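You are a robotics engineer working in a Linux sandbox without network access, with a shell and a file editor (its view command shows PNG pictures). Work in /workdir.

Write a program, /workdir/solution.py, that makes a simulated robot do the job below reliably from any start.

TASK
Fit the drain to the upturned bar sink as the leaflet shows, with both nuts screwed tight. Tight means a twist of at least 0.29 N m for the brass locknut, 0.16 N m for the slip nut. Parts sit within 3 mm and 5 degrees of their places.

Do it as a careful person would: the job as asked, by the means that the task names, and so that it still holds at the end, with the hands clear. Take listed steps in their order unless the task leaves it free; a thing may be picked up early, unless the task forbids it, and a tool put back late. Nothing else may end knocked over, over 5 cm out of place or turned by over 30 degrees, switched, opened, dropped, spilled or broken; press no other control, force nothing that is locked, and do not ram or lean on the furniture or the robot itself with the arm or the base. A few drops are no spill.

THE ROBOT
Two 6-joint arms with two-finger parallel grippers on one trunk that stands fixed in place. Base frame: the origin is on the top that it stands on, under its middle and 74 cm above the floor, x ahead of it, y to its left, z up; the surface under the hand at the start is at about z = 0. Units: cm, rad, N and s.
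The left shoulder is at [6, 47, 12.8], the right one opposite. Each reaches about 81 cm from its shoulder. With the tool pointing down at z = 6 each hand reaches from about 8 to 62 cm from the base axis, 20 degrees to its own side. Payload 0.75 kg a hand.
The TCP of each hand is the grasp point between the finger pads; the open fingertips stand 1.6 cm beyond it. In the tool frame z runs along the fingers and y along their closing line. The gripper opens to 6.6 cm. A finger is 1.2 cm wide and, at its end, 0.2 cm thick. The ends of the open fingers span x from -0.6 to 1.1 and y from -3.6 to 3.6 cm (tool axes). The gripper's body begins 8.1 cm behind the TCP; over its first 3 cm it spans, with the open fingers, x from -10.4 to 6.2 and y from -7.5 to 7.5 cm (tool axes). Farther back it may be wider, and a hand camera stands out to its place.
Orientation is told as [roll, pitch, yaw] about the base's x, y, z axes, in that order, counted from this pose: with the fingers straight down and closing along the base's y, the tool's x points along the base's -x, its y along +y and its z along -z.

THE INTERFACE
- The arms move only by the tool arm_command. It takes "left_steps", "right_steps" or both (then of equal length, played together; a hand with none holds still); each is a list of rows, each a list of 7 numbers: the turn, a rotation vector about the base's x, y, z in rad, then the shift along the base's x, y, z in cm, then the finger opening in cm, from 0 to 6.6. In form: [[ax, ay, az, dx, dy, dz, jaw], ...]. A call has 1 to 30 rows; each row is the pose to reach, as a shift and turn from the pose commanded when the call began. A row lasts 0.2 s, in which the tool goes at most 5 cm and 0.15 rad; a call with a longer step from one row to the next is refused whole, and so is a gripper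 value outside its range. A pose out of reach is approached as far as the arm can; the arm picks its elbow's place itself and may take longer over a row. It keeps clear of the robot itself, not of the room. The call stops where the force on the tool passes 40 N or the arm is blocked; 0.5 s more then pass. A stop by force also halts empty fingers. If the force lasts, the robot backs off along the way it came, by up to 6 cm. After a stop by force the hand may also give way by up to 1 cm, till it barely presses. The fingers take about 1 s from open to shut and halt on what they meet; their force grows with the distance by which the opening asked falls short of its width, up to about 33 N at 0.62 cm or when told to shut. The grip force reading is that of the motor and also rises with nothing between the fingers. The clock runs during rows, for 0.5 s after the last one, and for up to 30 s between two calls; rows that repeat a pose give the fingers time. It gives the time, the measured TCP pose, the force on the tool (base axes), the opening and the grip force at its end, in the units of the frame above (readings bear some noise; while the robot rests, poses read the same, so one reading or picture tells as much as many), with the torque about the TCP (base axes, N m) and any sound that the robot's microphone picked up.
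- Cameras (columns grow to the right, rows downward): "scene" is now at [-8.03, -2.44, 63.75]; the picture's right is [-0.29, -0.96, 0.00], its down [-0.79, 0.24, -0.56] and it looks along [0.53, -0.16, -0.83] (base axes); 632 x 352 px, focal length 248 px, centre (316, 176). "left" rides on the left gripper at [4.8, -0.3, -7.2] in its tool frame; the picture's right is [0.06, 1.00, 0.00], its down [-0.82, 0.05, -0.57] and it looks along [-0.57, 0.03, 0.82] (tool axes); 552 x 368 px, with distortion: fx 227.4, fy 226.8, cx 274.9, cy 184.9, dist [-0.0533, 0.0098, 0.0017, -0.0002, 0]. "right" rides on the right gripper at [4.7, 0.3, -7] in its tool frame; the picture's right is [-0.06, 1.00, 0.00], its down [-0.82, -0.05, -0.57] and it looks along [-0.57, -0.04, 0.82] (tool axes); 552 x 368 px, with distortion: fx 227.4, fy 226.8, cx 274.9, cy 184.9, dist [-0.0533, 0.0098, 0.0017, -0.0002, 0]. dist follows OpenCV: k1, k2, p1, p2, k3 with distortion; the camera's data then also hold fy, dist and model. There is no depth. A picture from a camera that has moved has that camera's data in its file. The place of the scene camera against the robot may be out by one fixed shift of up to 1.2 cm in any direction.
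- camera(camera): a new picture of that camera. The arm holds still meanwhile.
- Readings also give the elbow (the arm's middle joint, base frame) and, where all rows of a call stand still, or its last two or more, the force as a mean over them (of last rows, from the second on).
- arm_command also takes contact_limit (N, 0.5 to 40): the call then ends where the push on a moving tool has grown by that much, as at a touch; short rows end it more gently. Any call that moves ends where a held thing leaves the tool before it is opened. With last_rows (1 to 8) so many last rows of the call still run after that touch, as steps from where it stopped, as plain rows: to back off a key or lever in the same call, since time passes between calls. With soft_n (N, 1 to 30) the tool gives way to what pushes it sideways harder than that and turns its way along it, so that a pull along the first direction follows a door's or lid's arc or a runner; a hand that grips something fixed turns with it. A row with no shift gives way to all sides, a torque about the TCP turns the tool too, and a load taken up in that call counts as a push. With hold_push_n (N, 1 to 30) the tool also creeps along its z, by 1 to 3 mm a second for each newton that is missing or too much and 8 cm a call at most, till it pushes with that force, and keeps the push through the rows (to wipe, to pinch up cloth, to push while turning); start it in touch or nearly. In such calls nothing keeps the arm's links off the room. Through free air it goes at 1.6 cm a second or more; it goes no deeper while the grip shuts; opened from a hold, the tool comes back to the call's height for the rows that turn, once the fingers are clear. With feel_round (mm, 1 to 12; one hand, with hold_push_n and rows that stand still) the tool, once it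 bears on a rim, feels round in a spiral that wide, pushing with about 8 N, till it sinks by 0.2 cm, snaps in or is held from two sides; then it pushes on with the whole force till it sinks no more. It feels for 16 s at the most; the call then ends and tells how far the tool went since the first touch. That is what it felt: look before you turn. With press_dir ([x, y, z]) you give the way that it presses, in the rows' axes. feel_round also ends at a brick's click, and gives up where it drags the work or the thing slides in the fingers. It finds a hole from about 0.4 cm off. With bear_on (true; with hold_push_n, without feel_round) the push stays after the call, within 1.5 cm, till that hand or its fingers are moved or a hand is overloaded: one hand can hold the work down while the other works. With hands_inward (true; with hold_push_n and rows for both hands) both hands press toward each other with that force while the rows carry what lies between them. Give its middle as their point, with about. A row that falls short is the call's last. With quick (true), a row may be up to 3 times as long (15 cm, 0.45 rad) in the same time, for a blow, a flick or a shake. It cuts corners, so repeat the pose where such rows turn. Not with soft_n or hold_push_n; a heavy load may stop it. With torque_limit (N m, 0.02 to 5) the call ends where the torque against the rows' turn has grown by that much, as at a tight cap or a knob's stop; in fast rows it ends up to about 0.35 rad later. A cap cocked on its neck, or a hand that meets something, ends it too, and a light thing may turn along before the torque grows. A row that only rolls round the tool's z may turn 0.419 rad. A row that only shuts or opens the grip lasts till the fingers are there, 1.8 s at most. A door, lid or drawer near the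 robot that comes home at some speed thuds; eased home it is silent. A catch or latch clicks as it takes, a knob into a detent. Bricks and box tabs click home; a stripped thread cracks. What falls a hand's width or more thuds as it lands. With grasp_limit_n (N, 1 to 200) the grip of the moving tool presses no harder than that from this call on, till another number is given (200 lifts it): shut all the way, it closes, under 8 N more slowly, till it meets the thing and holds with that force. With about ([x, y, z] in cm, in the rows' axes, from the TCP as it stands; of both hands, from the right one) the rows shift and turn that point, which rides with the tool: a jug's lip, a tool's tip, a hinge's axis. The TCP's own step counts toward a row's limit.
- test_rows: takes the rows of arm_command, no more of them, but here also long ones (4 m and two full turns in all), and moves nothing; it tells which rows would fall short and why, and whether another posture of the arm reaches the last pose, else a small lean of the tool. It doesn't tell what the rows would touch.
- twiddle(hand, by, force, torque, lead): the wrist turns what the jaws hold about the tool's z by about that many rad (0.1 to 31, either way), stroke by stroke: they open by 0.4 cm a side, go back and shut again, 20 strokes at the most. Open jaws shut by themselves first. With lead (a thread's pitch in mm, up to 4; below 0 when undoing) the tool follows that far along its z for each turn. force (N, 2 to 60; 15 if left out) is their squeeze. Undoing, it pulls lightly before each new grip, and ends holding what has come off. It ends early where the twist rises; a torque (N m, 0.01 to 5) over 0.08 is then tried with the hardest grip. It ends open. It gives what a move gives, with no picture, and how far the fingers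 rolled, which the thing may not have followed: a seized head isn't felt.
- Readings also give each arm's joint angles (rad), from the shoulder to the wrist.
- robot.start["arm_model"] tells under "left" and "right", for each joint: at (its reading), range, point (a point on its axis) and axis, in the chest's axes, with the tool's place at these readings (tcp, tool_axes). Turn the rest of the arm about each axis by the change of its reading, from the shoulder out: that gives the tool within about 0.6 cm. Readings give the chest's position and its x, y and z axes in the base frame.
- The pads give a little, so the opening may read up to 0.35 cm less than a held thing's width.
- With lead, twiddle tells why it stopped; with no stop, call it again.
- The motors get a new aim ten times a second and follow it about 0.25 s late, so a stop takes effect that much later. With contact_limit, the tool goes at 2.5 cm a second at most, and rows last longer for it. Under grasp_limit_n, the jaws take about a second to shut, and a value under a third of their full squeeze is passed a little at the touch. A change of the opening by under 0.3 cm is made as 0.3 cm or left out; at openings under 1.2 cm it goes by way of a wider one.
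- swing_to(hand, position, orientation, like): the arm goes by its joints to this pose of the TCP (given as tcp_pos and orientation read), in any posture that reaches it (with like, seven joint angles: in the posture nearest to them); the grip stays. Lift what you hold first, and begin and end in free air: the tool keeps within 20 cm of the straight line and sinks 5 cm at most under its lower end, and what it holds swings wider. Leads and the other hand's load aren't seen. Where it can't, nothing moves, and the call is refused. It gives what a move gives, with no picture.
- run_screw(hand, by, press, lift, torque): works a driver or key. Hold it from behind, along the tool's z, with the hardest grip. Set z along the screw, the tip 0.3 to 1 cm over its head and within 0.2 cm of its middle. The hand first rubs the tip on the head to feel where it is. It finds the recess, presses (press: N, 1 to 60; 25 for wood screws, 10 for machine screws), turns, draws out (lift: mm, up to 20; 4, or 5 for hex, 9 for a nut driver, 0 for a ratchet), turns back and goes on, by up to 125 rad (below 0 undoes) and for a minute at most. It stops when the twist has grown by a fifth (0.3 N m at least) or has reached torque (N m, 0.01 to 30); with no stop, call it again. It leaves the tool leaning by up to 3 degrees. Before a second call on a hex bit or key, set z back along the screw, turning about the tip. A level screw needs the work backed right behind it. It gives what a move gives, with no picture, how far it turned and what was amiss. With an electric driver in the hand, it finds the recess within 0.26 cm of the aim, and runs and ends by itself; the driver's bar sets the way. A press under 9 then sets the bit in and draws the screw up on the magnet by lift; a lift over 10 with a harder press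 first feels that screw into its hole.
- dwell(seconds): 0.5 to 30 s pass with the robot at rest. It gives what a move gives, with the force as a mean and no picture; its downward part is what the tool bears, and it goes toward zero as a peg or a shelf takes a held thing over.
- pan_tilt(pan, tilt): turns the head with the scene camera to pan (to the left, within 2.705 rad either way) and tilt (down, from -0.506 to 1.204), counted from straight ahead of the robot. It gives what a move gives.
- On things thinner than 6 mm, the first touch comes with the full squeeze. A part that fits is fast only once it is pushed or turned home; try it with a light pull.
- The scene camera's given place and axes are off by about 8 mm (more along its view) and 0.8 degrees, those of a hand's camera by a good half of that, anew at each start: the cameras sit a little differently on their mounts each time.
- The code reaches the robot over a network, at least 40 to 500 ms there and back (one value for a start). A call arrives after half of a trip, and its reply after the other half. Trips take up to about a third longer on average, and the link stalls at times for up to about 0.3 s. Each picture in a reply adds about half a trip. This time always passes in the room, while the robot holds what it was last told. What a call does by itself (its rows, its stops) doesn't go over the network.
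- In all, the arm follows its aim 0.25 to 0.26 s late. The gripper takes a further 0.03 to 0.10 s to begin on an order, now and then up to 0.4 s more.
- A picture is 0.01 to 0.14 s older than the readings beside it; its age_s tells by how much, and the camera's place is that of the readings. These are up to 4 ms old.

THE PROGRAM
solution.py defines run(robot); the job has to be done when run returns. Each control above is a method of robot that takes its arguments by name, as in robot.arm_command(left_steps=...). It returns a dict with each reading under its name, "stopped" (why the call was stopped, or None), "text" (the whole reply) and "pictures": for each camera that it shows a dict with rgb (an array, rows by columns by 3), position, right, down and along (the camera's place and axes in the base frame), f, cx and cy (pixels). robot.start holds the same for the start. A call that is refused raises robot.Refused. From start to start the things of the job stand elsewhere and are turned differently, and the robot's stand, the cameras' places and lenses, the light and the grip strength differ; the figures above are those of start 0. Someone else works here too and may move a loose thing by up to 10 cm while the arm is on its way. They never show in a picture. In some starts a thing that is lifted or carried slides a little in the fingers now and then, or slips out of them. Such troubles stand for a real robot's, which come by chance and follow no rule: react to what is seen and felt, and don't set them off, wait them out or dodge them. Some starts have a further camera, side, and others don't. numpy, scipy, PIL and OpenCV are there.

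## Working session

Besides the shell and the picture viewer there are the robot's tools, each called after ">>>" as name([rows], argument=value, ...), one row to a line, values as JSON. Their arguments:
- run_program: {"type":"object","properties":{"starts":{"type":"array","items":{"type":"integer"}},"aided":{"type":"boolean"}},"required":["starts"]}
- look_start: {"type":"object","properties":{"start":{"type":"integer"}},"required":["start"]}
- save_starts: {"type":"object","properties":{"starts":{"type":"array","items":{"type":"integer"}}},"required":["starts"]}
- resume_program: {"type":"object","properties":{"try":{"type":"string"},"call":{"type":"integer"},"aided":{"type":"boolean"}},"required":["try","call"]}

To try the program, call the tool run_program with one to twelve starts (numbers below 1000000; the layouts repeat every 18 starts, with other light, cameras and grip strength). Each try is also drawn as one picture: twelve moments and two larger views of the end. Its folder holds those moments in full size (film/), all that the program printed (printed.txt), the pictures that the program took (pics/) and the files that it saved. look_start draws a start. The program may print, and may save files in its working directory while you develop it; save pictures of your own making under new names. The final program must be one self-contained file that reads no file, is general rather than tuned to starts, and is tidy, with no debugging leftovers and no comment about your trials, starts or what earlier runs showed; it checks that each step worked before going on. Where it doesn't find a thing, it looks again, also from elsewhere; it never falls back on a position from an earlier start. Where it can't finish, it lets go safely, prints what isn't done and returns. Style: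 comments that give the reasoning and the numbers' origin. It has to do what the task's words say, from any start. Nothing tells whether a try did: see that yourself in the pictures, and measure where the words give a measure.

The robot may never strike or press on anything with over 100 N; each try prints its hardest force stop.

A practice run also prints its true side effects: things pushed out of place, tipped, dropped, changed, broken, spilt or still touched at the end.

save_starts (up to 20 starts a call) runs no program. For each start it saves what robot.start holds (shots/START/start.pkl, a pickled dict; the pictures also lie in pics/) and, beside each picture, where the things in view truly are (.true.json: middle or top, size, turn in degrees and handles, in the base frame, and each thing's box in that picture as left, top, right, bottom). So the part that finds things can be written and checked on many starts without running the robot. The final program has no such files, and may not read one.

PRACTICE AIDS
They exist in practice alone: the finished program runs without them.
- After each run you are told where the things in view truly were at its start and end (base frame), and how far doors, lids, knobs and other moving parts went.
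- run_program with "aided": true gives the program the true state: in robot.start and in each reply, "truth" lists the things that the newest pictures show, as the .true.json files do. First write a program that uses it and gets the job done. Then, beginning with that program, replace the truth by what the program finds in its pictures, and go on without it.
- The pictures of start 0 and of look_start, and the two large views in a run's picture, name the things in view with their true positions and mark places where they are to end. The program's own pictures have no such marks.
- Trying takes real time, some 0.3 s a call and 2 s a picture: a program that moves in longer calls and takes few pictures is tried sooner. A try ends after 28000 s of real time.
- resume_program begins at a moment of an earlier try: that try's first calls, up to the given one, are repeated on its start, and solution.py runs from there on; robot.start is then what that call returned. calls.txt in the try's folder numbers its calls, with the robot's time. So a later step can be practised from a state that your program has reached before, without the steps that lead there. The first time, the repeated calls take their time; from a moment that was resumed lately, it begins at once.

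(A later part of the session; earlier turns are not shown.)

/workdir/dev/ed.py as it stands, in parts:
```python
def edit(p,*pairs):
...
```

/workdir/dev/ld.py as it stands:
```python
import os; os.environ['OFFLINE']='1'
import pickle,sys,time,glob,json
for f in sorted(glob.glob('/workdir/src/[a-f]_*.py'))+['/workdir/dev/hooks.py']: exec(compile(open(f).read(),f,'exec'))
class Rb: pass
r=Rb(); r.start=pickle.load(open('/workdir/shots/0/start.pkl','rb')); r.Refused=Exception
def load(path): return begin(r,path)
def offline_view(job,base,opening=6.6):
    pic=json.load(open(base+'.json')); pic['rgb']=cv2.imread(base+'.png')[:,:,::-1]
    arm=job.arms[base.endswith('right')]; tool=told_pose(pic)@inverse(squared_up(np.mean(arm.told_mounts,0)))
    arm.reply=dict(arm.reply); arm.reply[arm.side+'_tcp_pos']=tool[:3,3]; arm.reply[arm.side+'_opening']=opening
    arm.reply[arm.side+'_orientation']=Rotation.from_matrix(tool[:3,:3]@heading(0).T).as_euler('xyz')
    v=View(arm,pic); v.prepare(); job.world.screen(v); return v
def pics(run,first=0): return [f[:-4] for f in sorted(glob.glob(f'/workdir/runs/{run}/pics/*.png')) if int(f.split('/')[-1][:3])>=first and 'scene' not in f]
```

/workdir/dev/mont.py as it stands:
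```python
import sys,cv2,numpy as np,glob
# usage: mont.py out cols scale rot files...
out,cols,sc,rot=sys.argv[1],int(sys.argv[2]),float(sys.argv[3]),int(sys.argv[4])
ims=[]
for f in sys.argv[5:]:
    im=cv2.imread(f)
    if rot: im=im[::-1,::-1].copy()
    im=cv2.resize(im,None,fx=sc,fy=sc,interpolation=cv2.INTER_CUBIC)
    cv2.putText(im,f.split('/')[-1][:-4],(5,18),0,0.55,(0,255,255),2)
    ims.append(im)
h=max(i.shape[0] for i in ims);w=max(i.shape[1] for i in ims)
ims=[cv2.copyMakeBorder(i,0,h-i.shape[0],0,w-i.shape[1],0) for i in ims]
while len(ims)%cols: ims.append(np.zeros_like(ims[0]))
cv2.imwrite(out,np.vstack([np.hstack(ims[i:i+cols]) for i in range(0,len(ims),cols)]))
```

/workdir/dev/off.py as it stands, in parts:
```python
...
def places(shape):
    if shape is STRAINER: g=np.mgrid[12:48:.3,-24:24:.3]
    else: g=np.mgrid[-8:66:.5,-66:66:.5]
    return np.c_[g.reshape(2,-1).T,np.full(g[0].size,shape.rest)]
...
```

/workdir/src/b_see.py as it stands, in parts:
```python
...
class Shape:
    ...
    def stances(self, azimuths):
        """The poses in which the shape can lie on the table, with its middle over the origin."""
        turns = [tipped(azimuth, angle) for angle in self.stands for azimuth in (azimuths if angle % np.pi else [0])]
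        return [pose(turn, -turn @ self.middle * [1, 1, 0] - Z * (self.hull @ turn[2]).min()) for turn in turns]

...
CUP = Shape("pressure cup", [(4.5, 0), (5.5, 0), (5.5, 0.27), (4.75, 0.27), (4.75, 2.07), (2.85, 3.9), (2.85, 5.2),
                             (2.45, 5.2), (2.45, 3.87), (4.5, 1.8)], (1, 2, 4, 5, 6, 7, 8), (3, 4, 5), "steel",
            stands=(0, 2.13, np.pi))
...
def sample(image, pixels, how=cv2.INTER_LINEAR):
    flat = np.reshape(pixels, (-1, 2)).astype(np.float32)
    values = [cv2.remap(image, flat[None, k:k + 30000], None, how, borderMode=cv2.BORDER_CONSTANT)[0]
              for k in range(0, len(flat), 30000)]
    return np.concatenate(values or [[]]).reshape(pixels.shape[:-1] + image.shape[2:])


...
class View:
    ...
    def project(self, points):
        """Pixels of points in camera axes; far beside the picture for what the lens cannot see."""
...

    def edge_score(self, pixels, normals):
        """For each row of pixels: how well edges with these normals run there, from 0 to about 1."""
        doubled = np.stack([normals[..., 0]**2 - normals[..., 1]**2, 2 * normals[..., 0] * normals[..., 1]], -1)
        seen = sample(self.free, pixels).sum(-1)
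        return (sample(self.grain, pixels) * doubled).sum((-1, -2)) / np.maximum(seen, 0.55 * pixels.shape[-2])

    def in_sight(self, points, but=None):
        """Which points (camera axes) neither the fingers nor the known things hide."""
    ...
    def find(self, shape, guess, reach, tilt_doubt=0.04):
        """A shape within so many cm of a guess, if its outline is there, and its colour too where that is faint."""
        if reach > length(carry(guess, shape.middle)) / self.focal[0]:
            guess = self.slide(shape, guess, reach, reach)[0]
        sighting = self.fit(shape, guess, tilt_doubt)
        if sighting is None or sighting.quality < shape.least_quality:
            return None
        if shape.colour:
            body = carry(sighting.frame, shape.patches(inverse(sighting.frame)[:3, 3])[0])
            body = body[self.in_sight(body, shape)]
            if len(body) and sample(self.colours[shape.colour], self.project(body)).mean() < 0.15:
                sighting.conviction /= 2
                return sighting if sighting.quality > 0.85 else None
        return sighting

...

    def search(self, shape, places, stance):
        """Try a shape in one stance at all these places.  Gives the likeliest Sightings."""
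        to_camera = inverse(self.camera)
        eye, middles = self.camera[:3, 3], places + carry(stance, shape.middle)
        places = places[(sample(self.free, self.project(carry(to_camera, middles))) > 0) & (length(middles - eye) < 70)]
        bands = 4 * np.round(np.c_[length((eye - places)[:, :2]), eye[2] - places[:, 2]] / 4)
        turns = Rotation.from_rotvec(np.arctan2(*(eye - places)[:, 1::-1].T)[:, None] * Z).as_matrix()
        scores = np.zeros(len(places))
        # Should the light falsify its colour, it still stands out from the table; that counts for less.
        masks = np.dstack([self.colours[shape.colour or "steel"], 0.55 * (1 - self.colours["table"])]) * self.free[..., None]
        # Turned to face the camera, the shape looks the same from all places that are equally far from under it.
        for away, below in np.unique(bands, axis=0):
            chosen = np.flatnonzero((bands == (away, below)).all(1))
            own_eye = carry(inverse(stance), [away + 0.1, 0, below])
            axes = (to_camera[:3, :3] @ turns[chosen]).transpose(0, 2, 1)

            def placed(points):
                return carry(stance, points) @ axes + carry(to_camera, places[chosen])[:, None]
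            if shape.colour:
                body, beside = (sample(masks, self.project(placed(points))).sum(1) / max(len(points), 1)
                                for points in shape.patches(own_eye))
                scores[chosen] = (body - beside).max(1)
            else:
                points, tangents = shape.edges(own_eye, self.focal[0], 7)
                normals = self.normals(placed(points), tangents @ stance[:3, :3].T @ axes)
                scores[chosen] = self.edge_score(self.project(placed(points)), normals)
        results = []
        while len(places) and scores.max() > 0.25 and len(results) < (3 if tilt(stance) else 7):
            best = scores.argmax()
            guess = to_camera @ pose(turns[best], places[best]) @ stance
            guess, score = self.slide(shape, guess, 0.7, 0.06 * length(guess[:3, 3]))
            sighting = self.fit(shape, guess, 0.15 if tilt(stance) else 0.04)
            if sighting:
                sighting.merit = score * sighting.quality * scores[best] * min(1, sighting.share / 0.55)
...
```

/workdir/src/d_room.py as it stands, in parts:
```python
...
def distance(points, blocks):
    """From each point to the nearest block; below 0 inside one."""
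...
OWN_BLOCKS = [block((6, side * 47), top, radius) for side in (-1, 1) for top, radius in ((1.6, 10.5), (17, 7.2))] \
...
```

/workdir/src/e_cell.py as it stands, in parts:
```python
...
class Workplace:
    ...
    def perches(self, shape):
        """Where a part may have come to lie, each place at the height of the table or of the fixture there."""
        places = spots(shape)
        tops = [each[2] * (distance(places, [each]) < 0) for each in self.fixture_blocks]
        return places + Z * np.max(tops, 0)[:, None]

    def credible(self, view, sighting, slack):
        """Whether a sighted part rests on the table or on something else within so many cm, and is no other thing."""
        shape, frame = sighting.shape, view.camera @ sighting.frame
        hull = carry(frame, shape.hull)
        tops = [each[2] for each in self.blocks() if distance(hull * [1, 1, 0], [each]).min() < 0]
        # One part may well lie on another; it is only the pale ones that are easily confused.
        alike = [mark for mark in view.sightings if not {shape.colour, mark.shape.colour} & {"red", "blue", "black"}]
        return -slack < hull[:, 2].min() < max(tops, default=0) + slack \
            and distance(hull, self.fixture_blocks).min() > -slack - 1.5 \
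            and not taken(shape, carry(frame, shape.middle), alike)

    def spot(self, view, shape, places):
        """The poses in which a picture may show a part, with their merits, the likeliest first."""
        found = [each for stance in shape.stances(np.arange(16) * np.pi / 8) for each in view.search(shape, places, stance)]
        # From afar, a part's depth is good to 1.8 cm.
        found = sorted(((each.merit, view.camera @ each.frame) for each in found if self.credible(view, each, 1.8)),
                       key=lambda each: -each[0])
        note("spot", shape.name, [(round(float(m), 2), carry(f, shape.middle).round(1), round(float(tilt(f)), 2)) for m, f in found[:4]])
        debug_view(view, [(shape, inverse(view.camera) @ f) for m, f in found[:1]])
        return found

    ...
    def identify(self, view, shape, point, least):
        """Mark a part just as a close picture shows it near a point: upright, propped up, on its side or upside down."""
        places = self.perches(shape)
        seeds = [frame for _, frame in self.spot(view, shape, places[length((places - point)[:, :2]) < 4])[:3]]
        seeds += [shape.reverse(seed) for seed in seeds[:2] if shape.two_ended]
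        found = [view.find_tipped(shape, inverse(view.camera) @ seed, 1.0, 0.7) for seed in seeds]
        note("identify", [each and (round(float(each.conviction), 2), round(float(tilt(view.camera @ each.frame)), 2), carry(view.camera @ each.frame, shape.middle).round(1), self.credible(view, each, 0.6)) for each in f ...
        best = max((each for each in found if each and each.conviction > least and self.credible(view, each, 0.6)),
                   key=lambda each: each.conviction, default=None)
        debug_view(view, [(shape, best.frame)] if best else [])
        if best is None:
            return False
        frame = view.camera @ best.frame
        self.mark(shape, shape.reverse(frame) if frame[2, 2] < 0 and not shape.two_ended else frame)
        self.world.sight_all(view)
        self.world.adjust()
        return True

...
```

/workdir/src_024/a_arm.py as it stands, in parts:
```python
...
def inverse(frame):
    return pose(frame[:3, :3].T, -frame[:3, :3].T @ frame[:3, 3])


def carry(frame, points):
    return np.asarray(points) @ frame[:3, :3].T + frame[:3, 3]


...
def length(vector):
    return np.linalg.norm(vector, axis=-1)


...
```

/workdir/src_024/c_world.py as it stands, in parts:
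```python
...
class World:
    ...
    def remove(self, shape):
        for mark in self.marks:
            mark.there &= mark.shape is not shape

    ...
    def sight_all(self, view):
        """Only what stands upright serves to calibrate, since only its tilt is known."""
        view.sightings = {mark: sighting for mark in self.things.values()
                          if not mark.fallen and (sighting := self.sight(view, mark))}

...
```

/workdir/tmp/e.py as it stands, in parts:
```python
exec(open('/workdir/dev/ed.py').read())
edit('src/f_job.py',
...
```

```bash
cd /workdir; cut -c1-260 runs/025_start124/log.txt; echo; cut -c1-260 runs/026_start114/log.txt
```

```text
  [c163 464s] detour? inf 11.58
  [c163 464s] plan pressure cup [ 67.242 -18.189   5.226] right -2.7 2.094 2.5 3.138
  [c165 473s] ends [(np.float64(0.637006913654749), array([-0.   , -0.001, -1.   ])), None]
  [c170 481s] grip pressure cup [0.059 0.022 0.078] [0.234 0.114 0.134] 1.01 20.2
      truth c171 pressure cup [67.2, -18.0, 6.4] 174
  [c172 490s] held [ 0.073  0.365  0.429 -0.115  0.006] 0.624
  [c172 490s] stopover 10.975 [ 34.758 -33.849   5.225] 2.13 0.57
      truth c173 pressure cup [35.9, -37.9, 14.7] 121
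  [c174 512s] held not seen
      truth c175 pressure cup [36.5, -37.1, 4.2] 113
      truth c179 pressure cup [36.6, -37.7, 3.8] 122
  [c181 535s] MISHAP set down for a better grasp
  [c181 535s] cost 2.678
  [c181 535s] plan pressure cup [ 34.758 -33.849   5.225] right 1.3 -0.175 6.6 2.13
  [c184 548s] ends [None, None]
  [c184 553s] spot pressure cup [(0.06, array([ 30.6, -32.1,   3.1]), 2.16), (0.05, array([ 12.5, -47.5,   5.7]), 2.07), (0.04, array([ 35.1, -34. ,   4.7]), 2.12), (0.04, array([ 10.8, -46.6,   4.4]), 2.12)]
  [c184 553s] MISHAP the pressure cup is not where it was
  [c186 570s] spot pressure cup [(0.08, array([34.6, -8.4, 16.1]), 2.15), (0.05, array([ 34.1, -12.3,   5.6]), 2.17), (0.04, array([34.5, -9.1, 14.5]), 2.11), (0.04, array([37.3, -9.6, 15.9]), 2.2)]
  [c188 586s] spot pressure cup [(0.06, array([ 38.3, -14.6,   5. ]), 2.11), (0.06, array([ 37.4, -12.5,   5.2]), 2.12), (0.05, array([ 44.4, -12.3,   6.7]), 2.09), (0.05, array([ 31. , -11.7,  14.8]), 3.06)]
  [c190 604s] spot pressure cup [(0.16, array([ 1.4, -1.8,  4.4]), 0.02), (0.13, array([-3.6,  5.3,  4.3]), 0.04), (0.08, array([ 35.2, -12.7,   6.2]), 2.07), (0.07, array([ 34.9, -12.3,   5.5]), 2.1)]
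  [c193 624s] spot pressure cup [(0.06, array([0. , 0.3, 3. ]), 0.02), (0.06, array([0.3, 1.4, 2.4]), 2.13), (0.05, array([-0. , -0.8,  3.8]), 2.16), (0.04, array([1. , 0.8, 2.1]), 2.08)]
  [c193 630s] identify [None, None, None, None, None]
  [c196 657s] spot pressure cup [(0.17, array([ 1.4, -2.7,  4.9]), 0.05), (0.13, array([-3. ,  4.3,  4.9]), 0.0), (0.11, array([ 0.4, -0.9,  1.8]), 0.01), (0.1, array([-3.2,  2.5,  4.3]), 2.12)]
  [c198 670s] spot pressure cup [(0.07, array([ 0.5, -0.3,  4.1]), 0.02), (0.04, array([ 2.3, -0.8,  3.5]), 2.12), (0.03, array([ 0. , -0.3,  3.8]), 2.14), (0.03, array([ 2.5, -2.8,  4.2]), 2.11)]
  [c198 677s] identify [None, None, None, None, None]
  [c200 694s] spot pressure cup [(0.1, array([43. , -9.8,  6.6]), 2.1), (0.08, array([63.2, 13. ,  5.2]), 2.15), (0.04, array([45.7, -7.4,  3.5]), 2.25), (0.04, array([61.7, 11.7,  4.7]), 0.01)]
  [c202 706s] spot pressure cup [(0.09, array([-0.1,  0.5,  5.3]), 0.05), (0.09, array([-1.6,  1.2,  3.2]), 2.15), (0.08, array([-1.9,  2.9,  2. ]), 2.18), (0.08, array([-5.3,  7. ,  5.5]), 3.09)]
  [c204 717s] spot pressure cup [(0.07, array([ 36.5, -36.3,   5.1]), 2.12), (0.04, array([  2.4, -49.8,   5. ]), 2.12), (0.03, array([  3.1, -50.3,   5.3]), 2.09), (0.03, array([  1.5, -54.1,   2.5]), 2.13)]
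  [c207 734s] spot pressure cup [(0.88, array([ 35.9, -37.1,   4.1]), 2.11), (0.44, array([ 36.6, -40.9,   1.9]), 2.09), (0.36, array([ 37.4, -35.3,   4.7]), 2.08), (0.32, array([ 33.7, -34.9,   4.9]), 2.18)]
  [c210 745s] spot pressure cup [(0.03, array([ 35.7, -34.9,   3.5]), 2.13), (0.03, array([ 36.5, -34.7,   4.4]), 2.16), (0.03, array([ 38.1, -35.1,   3.1]), 2.14), (0.02, array([ 37.4, -35. ,   3.1]), 2.16)]
  [c210 753s] identify [None, None, None, None, None]
  [c212 769s] spot pressure cup [(0.21, array([27.1, 20.2,  2.1]), 2.05), (0.17, array([26.6, 23.5,  1.3]), 3.09), (0.15, array([28.1, 16.9,  3.8]), 2.16), (0.11, array([-0.2,  0.4,  5. ]), 0.06)]
  [c215 780s] spot pressure cup [(0.02, array([27.9, 17.1,  6. ]), 2.15), (0.01, array([23.1, 19.5,  3.4]), 2.12), (0.0, array([23.8, 18.1,  4.7]), 2.17), (0.0, array([27.1, 20.1,  2.2]), 2.19)]
  [c215 798s] identify [None, None, None, None, None]
  [c218 825s] spot pressure cup [(0.21, array([28.4, 21.9,  2.7]), 2.15), (0.14, array([28.8, 13.4,  8.6]), 2.09), (0.11, array([59.1, 30.3,  4.8]), 2.04), (0.11, array([38.4, 13. ,  4.3]), 2.13)]
  [c221 837s] spot pressure cup [(0.04, array([27.3, 26. ,  2.8]), 2.13), (0.02, array([26.3, 25.6,  5. ]), 2.14), (0.02, array([26.1, 24.2,  4.1]), 2.18), (0.02, array([25.8, 25.6,  2.5]), 2.15)]
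  [c221 848s] identify [None, None, None, None, None]
  [c224 868s] spot pressure cup [(0.15, array([28.5, 13.3,  6.2]), 2.22), (0.15, array([ 4.6, 38.8,  3.5]), 2.16), (0.13, array([26.3, 15. ,  2. ]), 2.09), (0.1, array([ 3.5, 34. ,  5.4]), 2.0)]
  [c227 882s] spot pressure cup [(0.03, array([31. , 14.8,  5.1]), 2.14), (0.03, array([27.8, 10.3, 14.7]), 2.13), (0.03, array([29.5, 14.4,  5.9]), 2.08), (0.02, array([29.2, 11.5, 14.8]), 2.12)]
  [c227 896s] identify [None, None, None, None, None]
  [c229 919s] spot pressure cup [(0.04, array([ 26.1, -16.3,   4.4]), 2.19), (0.03, array([61., 28.,  3.]), 0.01), (0.03, array([ 27.3, -18.5,   2.6]), 2.11), (0.03, array([41.5, -1.3, 13.3]), 2.17)]
  [c231 936s] spot pressure cup [(0.16, array([ 35.1, -33.8,   2.3]), 3.1), (0.13, array([0.9, 1.6, 6.7]), 0.02), (0.11, array([45. , -9.2,  2.2]), 2.1), (0.07, array([29.1, 26.2,  3.2]), 2.15)]
  [c234 954s] spot pressure cup [(0.04, array([ 35.9, -35.7,   3.9]), 2.12), (0.04, array([ 35.3, -35.5,   3.1]), 2.12), (0.03, array([ 35.9, -34.8,   4.5]), 2.16), (0.02, array([ 37. , -33.8,   4.8]), 2.13)]
  [c234 970s] identify [None, None, None, None, None]
  [c237 996s] spot pressure cup [(0.09, array([0.4, 1.2, 6.2]), 0.03), (0.08, array([ 28.7, -13.5,   3.2]), 2.1), (0.05, array([ 28.9, -16.1,   5.6]), 2.15), (0.05, array([27.9,  8.1, 16.3]), 0.01)]
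  [c239 1012s] spot pressure cup [(0.15, array([27.1, 27.7,  4.5]), 2.16), (0.13, array([26.4, 26.3,  1.9]), 2.17), (0.13, array([27.3, 28. ,  4.6]), 2.2), (0.08, array([28.5,  2. , 15.5]), 2.18)]
  [c241 1021s] spot pressure cup [(0.09, array([26.8, 27.8,  4.6]), 0.04), (0.06, array([27.6, 28. ,  6.1]), 2.14), (0.06, array([26.8, 28.8,  0.7]), 3.07), (0.05, array([26.8, 27.4,  3.6]), 2.14)]
  [c241 1032s] identify [None, None, (0.41, 3.12, array([26.9, 27.8, -0.7]), np.False_), None, None]
  [c243 1052s] spot pressure cup [(0.13, array([27.2, 27.4,  4.3]), 2.13), (0.12, array([27.7, 26.4,  1.8]), 2.16), (0.08, array([0.4, 1.8, 3.8]), 0.02), (0.07, array([26.5, 27.2,  1.9]), 2.16)]
  [c246 1068s] spot pressure cup [(0.03, array([24.4, 26.8,  4.9]), 0.03), (0.03, array([26.4, 27.8,  4.9]), 2.15), (0.03, array([25.1, 26.6,  5.7]), 2.15), (0.02, array([26.3, 24.4,  4.7]), 2.14)]
  [c246 1082s] identify [None, None, None, None, None]
  [c248 1102s] spot pressure cup [(0.07, array([59.1, 17.8,  2.3]), 2.28), (0.05, array([57.7, 21.8,  4.2]), 3.04), (0.04, array([58.3, 53.8,  4. ]), 3.04), (0.04, array([40.8, 66.9,  1.9]), 2.13)]
  [c250 1116s] spot pressure cup [(0.11, array([-2.3, -0.6,  4.1]), 2.11), (0.1, array([-0.5, -0.6,  2.5]), 0.04), (0.06, array([58.6, 21.3,  1.8]), 3.08), (0.05, array([2.4, 4.6, 4.1]), 0.02)]
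  [c252 1129s] spot pressure cup [(0.16, array([27.3, 27.4,  3.6]), 2.11), (0.1, array([28.4, 27.5,  2. ]), 2.2), (0.08, array([42.7,  2.7,  5.6]), 2.04), (0.06, array([62.2, 66.8,  3.3]), 2.11)]
  [c254 1140s] spot pressure cup [(0.04, array([60.8, 46.8,  3.6]), 2.12), (0.03, array([70.8, 42.8,  3.2]), 2.22), (0.03, array([66. , 44.8,  5.4]), 2.02), (0.03, array([61.1, 46.4,  1.8]), 2.17)]
  [c257 1159s] spot pressure cup [(0.09, array([ 33.8, -10. ,  16.7]), 2.12), (0.05, array([ 35.4, -12.4,   5.6]), 2.18), (0.04, array([ 37.3, -12.9,   5.5]), 2.12), (0.04, array([37.1,  6.1, 13.3]), 3.09)]
  [c259 1173s] spot pressure cup [(0.09, array([ 44.9, -11.3,   2.3]), 2.04), (0.07, array([ 32.5, -10.1,  12.8]), 3.08), (0.07, array([43.7, -2.8,  5.9]), 2.16), (0.07, array([ 39.7, -14.7,   4.3]), 2.1)]
  [c261 1188s] spot pressure cup [(0.15, array([ 1.1, -1.5,  4.1]), 0.01), (0.06, array([ 10.4, -41.8,   2.7]), 2.16), (0.05, array([36.3, -9.5, 14.2]), 2.25), (0.05, array([ 35.9, -13.3,   7. ]), 2.1)]
  [c263 1199s] spot pressure cup [(0.09, array([-1.7,  0.7,  3.3]), 2.15), (0.06, array([-0.1,  1.3,  2.6]), 0.03), (0.03, array([0.9, 1.2, 3.3]), 2.11), (0.03, array([ 1.3, -0.2,  3.8]), 2.14)]
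  [c263 1206s] identify [None, None, None, None, None]
  [c265 1226s] spot pressure cup [(0.12, array([-4.2,  6.9,  3.2]), 0.02), (0.11, array([-3.8,  3.2,  3.8]), 2.08), (0.1, array([ 0.6, -1.3,  2.1]), 0.01), (0.06, array([-5.3,  6.6,  2.2]), 2.05)]
  [c268 1241s] spot pressure cup [(0.01, array([-0. ,  6.5,  4.4]), 2.1), (0.0, array([-1.8,  7.6,  3.6]), 2.15), (0.0, array([-2.1,  4.9,  2. ]), 0.02), (0.0, array([-0.5,  5.9,  3.6]), 2.12)]
  [c268 1249s] identify [None, None, None, None, None]
  [c271 1269s] spot pressure cup [(0.09, array([67.8, 13.9,  4.4]), 2.25), (0.04, array([43.9, -6.3,  2.2]), 2.05), (0.04, array([61.9, 16. ,  3.6]), 2.1), (0.03, array([48.8, -7. ,  3.2]), 2.16)]
  [c273 1284s] spot pressure cup [(0.12, array([ 0.8, -0.9,  4. ]), 0.02), (0.11, array([36.5, 18. ,  5.9]), 2.25), (0.09, array([-5.4,  6.2,  5.1]), 3.13), (0.05, array([27.9,  7.3, 13.3]), 3.12)]
  [c275 1297s] spot pressure cup [(0.08, array([ 37.7, -37.3,   2.7]), 2.13), (0.06, array([ 38.6, -34.8,   2.9]), 2.09), (0.05, array([  0.7, -50.9,   2.1]), 2.16), (0.04, array([ -5.4, -74.9,   2. ]), 2.22)]
  [c278 1311s] spot pressure cup [(0.91, array([ 35.9, -37.2,   4.1]), 2.12), (0.41, array([ 36.5, -40.4,   2.1]), 2.1), (0.36, array([ 37.4, -35.3,   4.6]), 2.11), (0.3, array([ 33.7, -34.9,   4.9]), 2.2)]
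  [c281 1322s] spot pressure cup [(0.03, array([ 37.2, -35.1,   4.5]), 2.12), (0.03, array([ 35.5, -35. ,   3.6]), 2.13), (0.03, array([ 37.8, -35.2,   3.5]), 2.12), (0.02, array([ 36.9, -34.4,   4.1]), 2.13)]
  [c281 1328s] identify [None, None, None, None, None]
  [c283 1343s] spot pressure cup [(0.18, array([-3.4,  4. ,  2.7]), 0.01), (0.16, array([26.6, 23.9,  0.9]), 3.06), (0.15, array([28.1, 17.3,  3.6]), 2.17), (0.13, array([28.3, 17.5,  4.6]), 2.12)]
  [c286 1359s] spot pressure cup [(0.07, array([-0.2,  0. ,  3. ]), 2.14), (0.05, array([-0.7, -0.3,  3. ]), 2.13), (0.05, array([-0.9,  1.1,  2.1]), 0.02), (0.02, array([-2.5,  1.8,  3.6]), 2.14)]
  [c286 1364s] identify [None, None, None, None, None]
  [c289 1381s] spot pressure cup [(0.17, array([28.9, 13. ,  8.8]), 2.09), (0.16, array([28.5, 13.1,  5.6]), 2.2), (0.16, array([59.5, 32.2,  2.6]), 2.1), (0.14, array([26.5, 23.1,  2. ]), 2.15)]
  [c292 1392s] spot pressure cup [(0.03, array([30. , 15.1,  4.7]), 2.11), (0.02, array([30.7, 14.9,  6.3]), 2.13), (0.02, array([26.4,  9.2, 15.4]), 2.13), (0.02, array([30.4,  9.7, 15.4]), 2.08)]
  [c292 1399s] identify [None, None, None, None, None]
  [c295 1418s] spot pressure cup [(0.13, array([ 6.1, 36.1,  5.6]), 2.16), (0.11, array([ 4. , 33.9,  5.5]), 2.04), (0.11, array([37.9, 14.6,  5.7]), 2.12), (0.1, array([34.7, 13.2,  6.8]), 2.17)]
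  [c299 1433s] spot pressure cup [(0.01, array([ 6.6, 40.3,  4.3]), 2.14), (0.01, array([ 8.9, 39.7,  3.4]), 2.13), (0.0, array([ 2.1, 36.4,  4.9]), 2.18), (0.0, array([ 4.7, 39.8,  3.7]), 2.21)]
  [c299 1439s] identify [None, None, None, None, None]
  [c301 1454s] spot pressure cup [(0.06, array([ 25.7, -14.9,   6.1]), 2.29), (0.05, array([ 25.9, -14.5,   3.7]), 2.27), (0.03, array([ 30. , -10.9,  12. ]), 3.07), (0.03, array([68.6, 18.5,  4.5]), 2.09)]
  [c303 1467s] spot pressure cup [(0.08, array([0.6, 1.5, 4.1]), 0.01), (0.07, array([-1. ,  0.1,  2.3]), 2.15), (0.06, array([45.5, -7.1,  2.4]), 2.09), (0.05, array([0.8, 1.4, 4.5]), 2.18)]
  [c305 1480s] spot pressure cup [(0.09, array([0.3, 1.3, 6.2]), 0.01), (0.07, array([ 28.3, -12.3,   3.3]), 2.04), (0.06, array([ 28.7, -19.1,   4.4]), 2.16), (0.05, array([27.3,  2.6, 13.8]), 2.12)]
  [c307 1495s] spot pressure cup [(0.15, array([26.9, 27.4,  3.9]), 2.16), (0.13, array([26.5, 26.3,  2.1]), 2.16), (0.13, array([27.4, 28.1,  4.8]), 2.18), (0.05, array([28.4, 28.2,  3.6]), 2.13)]
  [c309 1505s] spot pressure cup [(0.08, array([26.9, 27.8,  4.7]), 0.03), (0.05, array([26.9, 27.5,  3.9]), 2.12), (0.05, array([27.7, 28. ,  6.1]), 2.14), (0.04, array([25.6, 28.3,  3.9]), 2.15)]
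  [c309 1514s] identify [None, None, None, None, None]
  [c311 1533s] spot pressure cup [(0.17, array([27.6, 27.8,  4.7]), 2.21), (0.12, array([-3.7, -3.8,  4. ]), 0.02), (0.09, array([0.6, 1.9, 3.9]), 0.02), (0.06, array([12.4, 41.3,  7.4]), 2.18)]
  [c314 1549s] spot pressure cup [(0.05, array([26.1, 27.7,  5.2]), 2.12), (0.04, array([27.9, 27.5,  3.9]), 0.02), (0.03, array([25.5, 26.4,  5.7]), 2.11), (0.02, array([23.2, 27. ,  4.6]), 3.12)]
  [c314 1561s] identify [None, None, None, None, None]
  [c316 1579s] spot pressure cup [(0.06, array([58.9, 18.1,  2.7]), 2.12), (0.05, array([58.6, 54.1,  3.3]), 3.06), (0.04, array([61.2, 52.7,  4.1]), 2.11), (0.02, array([70.1, 20.8,  3.8]), 2.25)]
  [c318 1594s] spot pressure cup [(0.1, array([-0.5, -0.6,  2.5]), 0.04), (0.09, array([-2.9, -1. ,  3.6]), 2.11), (0.07, array([-2.2, -0.5,  4.2]), 2.11), (0.07, array([ 22. , -10.9,   3.6]), 2.1)]
  [c320 1607s] spot pressure cup [(0.18, array([27. , 26.8,  2.3]), 2.17), (0.14, array([28.4, 27.6,  2.2]), 2.18), (0.12, array([25.8, 26.5,  2.1]), 2.16), (0.09, array([44.4, -0. ,  3.5]), 2.04)]
  [c322 1621s] spot pressure cup [(0.04, array([61.4, 43.4,  4.4]), 2.14), (0.03, array([59. , 47.1,  4.1]), 2.16), (0.03, array([60.6, 46.7,  3.7]), 2.1), (0.03, array([64. , 42.3,  5.4]), 2.1)]
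  [c322 1621s] FAILED the pressure cup is nowhere to be seen

  [c566 1275s] detour? inf 11.831
  [c566 1275s] plan pressure cup [ 24.245 -28.59    5.292] right 2.8 -1.222 2.5 3.126
  [c568 1286s] ends [(np.float64(0.8047281923093793), array([-0.002,  0.001, -1.   ])), None]
  [c573 1295s] grip pressure cup [-0.024 -0.055 -0.072] [-0.062 -0.074 -0.11 ] 0.85 22.7
      truth c574 pressure cup [24.0, -28.0, 7.0] 177
  [c575 1300s] held [ 0.147  0.255  0.238 -0.041  0.002] 0.901
  [c575 1300s] stopover 11.482 [ 20.151 -29.242   5.225] 2.13 0.673
      truth c576 pressure cup [27.7, -25.2, 26.7] 132
      truth c577 pressure cup [18.3, -27.9, 15.8] 122
  [c578 1315s] held [-0.002  0.049  0.044 -0.023  0.004] 0.986
      truth c579 pressure cup [18.2, -27.8, 3.9] 122
  [c582 1326s] MISHAP set down for a better grasp
  [c582 1326s] cost 2.536
  [c582 1326s] plan pressure cup [ 20.151 -29.242   5.225] right 1.3 -0.0 6.6 2.13
  [c584 1332s] ends [(np.float64(0.5940105695516045), array([-0.748,  0.417, -0.517])), None]
  [c594 1346s] grip pressure cup [-0.026  0.017 -0.045] [-0.013  0.051 -0.045] 5.54 18.0
      truth c595 pressure cup [18.3, -27.9, 15.0] 121
  [c596 1351s] held [ 0.183  0.044  0.04  -0.003  0.009] 0.922
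  [c596 1351s] RETAKEN ([18.3, -27.9, 15.0], 121) 121.238
  [c596 1351s] stopover 1.725 [ 18.   -28.     0.05] 0.0 1.309
      truth c597 pressure cup [9.5, -15.4, 26.5] 50
      truth c598 pressure cup [17.8, -27.7, 14.6] 0
  [c599 1366s] held [-0.017  0.002  0.003 -0.001 -0.004] 0.95
      truth c600 pressure cup [17.9, -27.9, 2.6] 0
```

```bash
cd /workdir; python3 dev/mont.py tmp/m.png 3 0.45 0 runs/025_start124/dbg_{174,184,207,210,231,234}.jpg
```

```text
(no output)
```

View /workdir/tmp/m.png

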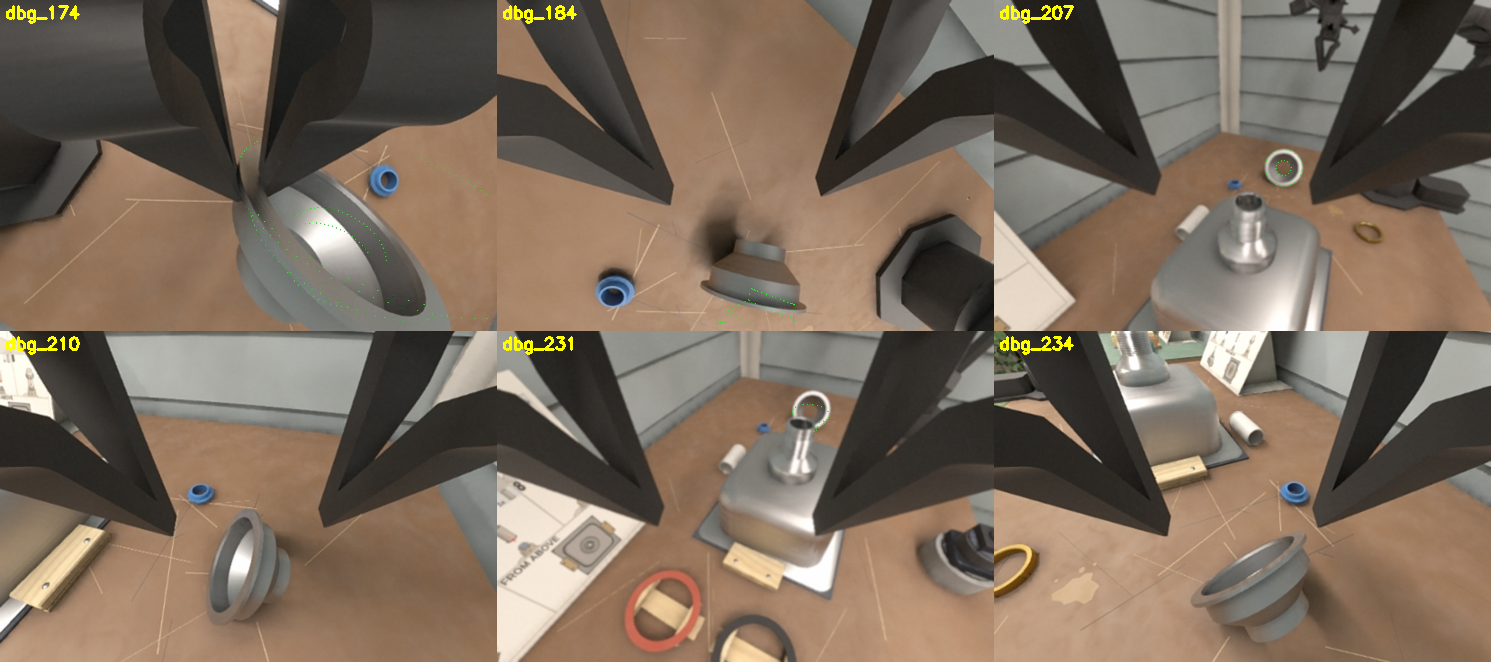

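```bash
cd /workdir; python3 - <<'E'
exec(open('/workdir/dev/ed.py').read())
edit('src/b_see.py',
('''    def edge_score(self, pixels, normals):
''','''    def edge_score(self, pixels, normals, grain=None):
'''),
('''        return (sample(self.grain, pixels) * doubled).sum((-1, -2)) / np.maximum(seen, 0.55 * pixels.shape[-2])
''','''        agreement = (sample(self.grain if grain is None else grain, pixels) * doubled).sum((-1, -2))
        return agreement / np.maximum(seen, 0.55 * pixels.shape[-2])
'''),
('''    def search(self, shape, places, stance):
        """Try a shape in one stance at all these places.  Gives the likeliest Sightings."""
''','''    def search(self, shape, places, stance, blur=0):
        """Try a shape in one stance at all these places.  Gives the likeliest Sightings.

        It goes by colour; or by edges, for a shape without one, or where a blur (pixels) is given to widen them.
        """
'''),
('''        scores = np.zeros(len(places))
''','''        scores, grain = np.zeros(len(places)), 0.6 * blur * cv2.GaussianBlur(self.grain, (0, 0), blur) if blur else None
'''),
('''            if shape.colour:
                body, beside''','''            if shape.colour and not blur:
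                body, beside'''),
('scores[chosen] = self.edge_score(self.project(placed(points)), normals)','scores[chosen] = self.edge_score(self.project(placed(points)), normals, grain)'),
)
edit('src/e_cell.py',
('def spot(self, view, shape, places):','def spot(self, view, shape, places, blurs=(0,)):'),
('''        found = [each for stance in shape.stances(np.arange(16) * np.pi / 8) for each in view.search(shape, places, stance)]
''','''        found = [each for stance in shape.stances(np.arange(16) * np.pi / 8) for blur in blurs
                 for each in view.search(shape, places, stance, blur)]
'''),
('''        seeds = [frame for _, frame in self.spot(view, shape, places[length((places - point)[:, :2]) < 4])[:3]]
''','''        # By its edges as well as by its colour, since steel that lies aslant mirrors the table.
        seeds = [frame for _, frame in self.spot(view, shape, places[length((places - point)[:, :2]) < 5], (0, 3))[:4]]
'''),
('distance(hull, self.fixture_blocks).min() > -slack - 1.5','distance(hull, OWN_BLOCKS + self.fixture_blocks).min() > -slack - 1.5'),
)
E
cat > dev/t51.py <<'E'
__name__='m'
exec(open('/workdir/dev/t44.py').read())
def note(*a):
    print('     ',*a)
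run='025_start124'
cams=[int(l.split()[0]) for l in open(f'/workdir/runs/{run}/calls.txt') if 'camera' in l]
P=pics(run,1); print(len(cams),len(P)); M=dict(zip(cams[::-1],P[::-1]))
for c,pt in ((184,(35,-34,4)),(210,(35.9,-37.1,4)),(234,(35.1,-33.8,2)),(281,(35.9,-37.2,4))):
    job=load('024_start124/ck_d2.pkl'); job.world.remove(CUP); v=offline_view(job,M[c]); job.world.sight_all(v); job.world.views.append(v); t=time.time()
    print(c,job.identify(v,CUP,np.array(pt),0.48),time.time()-t)
E
python3 dev/t51.py | cut -c1-420
```

```text
119 62
      spot pressure cup [(0.08, array([ 36.2, -37.8,   3.9]), 2.13), (0.06, array([ 36.3, -38. ,   4.4]), 2.15), (0.06, array([ 30.2, -31.6,   2.5]), 2.17), (0.05, array([ 34.1, -31.3,   4.8]), 2.19)]
      identify [(0.7, 2.12, array([ 36.1, -37.8,   3.7]), True), (0.61, 2.12, array([ 36.1, -37.7,   3.6]), True), None, None, None, None]
184 True 5.81317663192749
      spot pressure cup [(0.4, array([ 36. , -37.9,   3.7]), 2.12), (0.04, array([ 36.9, -37.1,   3.9]), 2.16), (0.04, array([ 37.5, -38.4,   2. ]), 2.14), (0.03, array([ 36. , -36.8,   3.4]), 2.09)]
      identify [(0.7, 2.12, array([ 36. , -37.9,   3.7]), True), None, (0.39, 2.09, array([ 36.6, -38. ,   2.6]), np.False_), (0.39, 2.11, array([ 36. , -37.9,   3.5]), True), None, None]
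210 True 10.284311056137085
      spot pressure cup [(0.21, array([ 36.1, -37.8,   3.6]), 2.12), (0.05, array([ 36.6, -37.7,   2.8]), 2.11), (0.04, array([ 35.9, -35.7,   3.9]), 2.12), (0.03, array([ 35.9, -34.8,   4.5]), 2.16)]
      identify [(0.72, 2.12, array([ 36.1, -37.8,   3.6]), True), (0.71, 2.12, array([ 36.1, -37.8,   3.6]), True), None, None, None, None]
234 True 11.17221713066101
      spot pressure cup [(0.37, array([ 36. , -37.8,   3.7]), 2.12), (0.04, array([ 37.2, -37.1,   3.7]), 2.14), (0.03, array([ 36. , -36.8,   3.4]), 2.1), (0.03, array([ 36.5, -37.8,   2.3]), 2.14)]
      identify [(0.69, 2.12, array([ 36. , -37.8,   3.7]), True), None, (0.41, 2.11, array([ 36. , -37.9,   3.5]), True), (0.69, 2.12, array([ 36. , -37.8,   3.7]), True), None, None]
281 True 10.879864692687988
```

```bash
cd /workdir; cat > dev/t52.py <<'E'
__name__='m'
exec(open('/workdir/dev/t44.py').read())
run='025_start124'
cams=[int(l.split()[0]) for l in open(f'/workdir/runs/{run}/calls.txt') if 'camera' in l]
P=pics(run,1); M=dict(zip(cams[::-1],P[::-1])); true=np.array([36,-37.8,3.7])
for c in eval(sys.argv[1]):
    job=load('024_start124/ck_d2.pkl'); job.world.remove(CUP); v=offline_view(job,M[c]); job.world.sight_all(v)
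    own=carry(inverse(v.camera),true); print(c,'vis',v.in_sight(own[None]),'d %.0f'%length(own))
    for b in (0,1.5,2.5):
        t=time.time(); f=job.spot(v,CUP,job.perches(CUP),(b,))
        print('    ',b,[(round(float(m),2),round(float(length(carry(fr,CUP.middle)-true)),1)) for m,fr in f[:5]],'%.0fs'%(time.time()-t),flush=True)
E
export OMP_NUM_THREADS=1 OPENBLAS_NUM_THREADS=1
(python3 dev/t52.py "(186,188,190,196,200)" > tmp/a.txt 2>&1 & python3 dev/t52.py "(202,204,207,229,231,237)" > tmp/b.txt 2>&1; wait); cat tmp/a.txt tmp/b.txt
```

```text
186 vis [ True] d 37
     0 [(0.09, 32.3), (0.05, 25.6), (0.04, 30.7), (0.04, 33.7), (0.04, 30.5)] 6s
     1.5 [(0.19, 0.1), (0.1, 19.6), (0.06, 19.9), (0.04, 23.6)] 8s
     2.5 [(0.26, 0.1), (0.15, 22.4), (0.08, 19.9), (0.07, 57.3), (0.06, 21.7)] 10s
188 vis [ True] d 37
     0 [(0.06, 30.5), (0.06, 25.5), (0.06, 29.4), (0.05, 44.2), (0.04, 24.7)] 5s
     1.5 [(0.18, 0.1), (0.07, 23.4), (0.07, 23.0), (0.06, 25.6), (0.05, 30.2)] 6s
     2.5 [(0.26, 0.1), (0.1, 23.0), (0.1, 23.2), (0.08, 30.2), (0.08, 25.6)] 9s
190 vis [ True] d 34
     0 [(0.07, 25.3), (0.05, 30.7), (0.04, 34.8), (0.03, 3.8), (0.02, 37.6)] 7s
     1.5 [(0.08, 1.0), (0.07, 22.0), (0.06, 25.1), (0.06, 1.8), (0.05, 30.0)] 8s
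     2.5 [(0.12, 1.0), (0.1, 24.9), (0.09, 22.0), (0.09, 1.8), (0.08, 30.0)] 9s
196 vis [ True] d 33
     0 [(0.07, 58.5), (0.06, 25.3), (0.04, 23.5), (0.03, 26.6), (0.03, 31.5)] 5s
     1.5 [(0.12, 1.3), (0.02, 50.3)] 6s
     2.5 [(0.17, 1.3), (0.1, 60.1), (0.06, 25.3), (0.05, 3.8), (0.05, 3.4)] 7s
200 vis [False] d 32
     0 [(0.07, 61.7), (0.04, 31.9), (0.04, 38.2), (0.03, 32.6), (0.03, 57.4)] 4s
     1.5 [(0.04, 23.6), (0.03, 35.3)] 4s
     2.5 [(0.06, 23.6), (0.05, 29.2), (0.04, 3.5), (0.04, 31.8), (0.03, 62.0)] 7s
202 vis [False] d 34
     0 [(0.1, 52.7), (0.08, 60.9), (0.07, 53.5), (0.06, 64.0), (0.06, 46.3)] 4s
     1.5 [(0.12, 65.5), (0.08, 65.8), (0.08, 68.8), (0.08, 20.9), (0.08, 59.1)] 8s
     2.5 [(0.16, 65.5), (0.13, 66.2), (0.12, 20.9), (0.1, 64.7), (0.09, 21.1)] 9s
204 vis [ True] d 32
     0 [(0.07, 1.9), (0.03, 55.3), (0.03, 38.3), (0.02, 21.3), (0.02, 46.4)] 4s
     1.5 [(0.1, 1.0), (0.06, 2.1)] 4s
     2.5 [(0.15, 1.0), (0.1, 2.7), (0.07, 1.9), (0.06, 3.4), (0.06, 3.9)] 5s
207 vis [ True] d 66
     0 [(0.88, 0.8), (0.37, 3.1), (0.31, 3.3), (0.2, 3.6), (0.14, 31.6)] 5s
     1.5 [(0.55, 0.8), (0.26, 3.0), (0.25, 3.1), (0.24, 3.3), (0.14, 3.6)] 7s
     2.5 [(0.73, 0.8), (0.37, 3.1), (0.36, 3.3), (0.35, 3.1), (0.2, 3.6)] 9s
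229 vis [False] d 67
     0 [(0.06, 25.7), (0.04, 25.3), (0.04, 70.4), (0.03, 29.5), (0.03, 38.0)] 6s
     1.5 [(0.1, 65.3), (0.09, 4.2), (0.08, 2.9), (0.06, 29.7), (0.05, 3.1)] 5s
     2.5 [(0.15, 65.3), (0.14, 4.2), (0.13, 2.9), (0.1, 29.7), (0.08, 3.2)] 7s
231 vis [ True] d 74
     0 [(0.18, 4.5), (0.11, 30.0), (0.07, 66.9), (0.06, 25.4), (0.04, 65.4)] 6s
     1.5 [(0.12, 65.0), (0.1, 66.2), (0.09, 65.3), (0.08, 8.7), (0.07, 65.5)] 9s
     2.5 [(0.18, 65.0), (0.15, 66.2), (0.15, 65.3), (0.1, 65.5), (0.1, 64.9)] 9s
237 vis [False] d 71
     0 [(0.08, 25.3), (0.06, 26.4), (0.05, 22.9), (0.05, 48.3), (0.04, 24.4)] 5s
     1.5 [(0.04, 58.6), (0.04, 94.1), (0.03, 59.9)] 5s
     2.5 [(0.06, 58.6), (0.06, 94.1), (0.04, 59.9), (0.04, 94.1), (0.03, 92.7)] 6s
```

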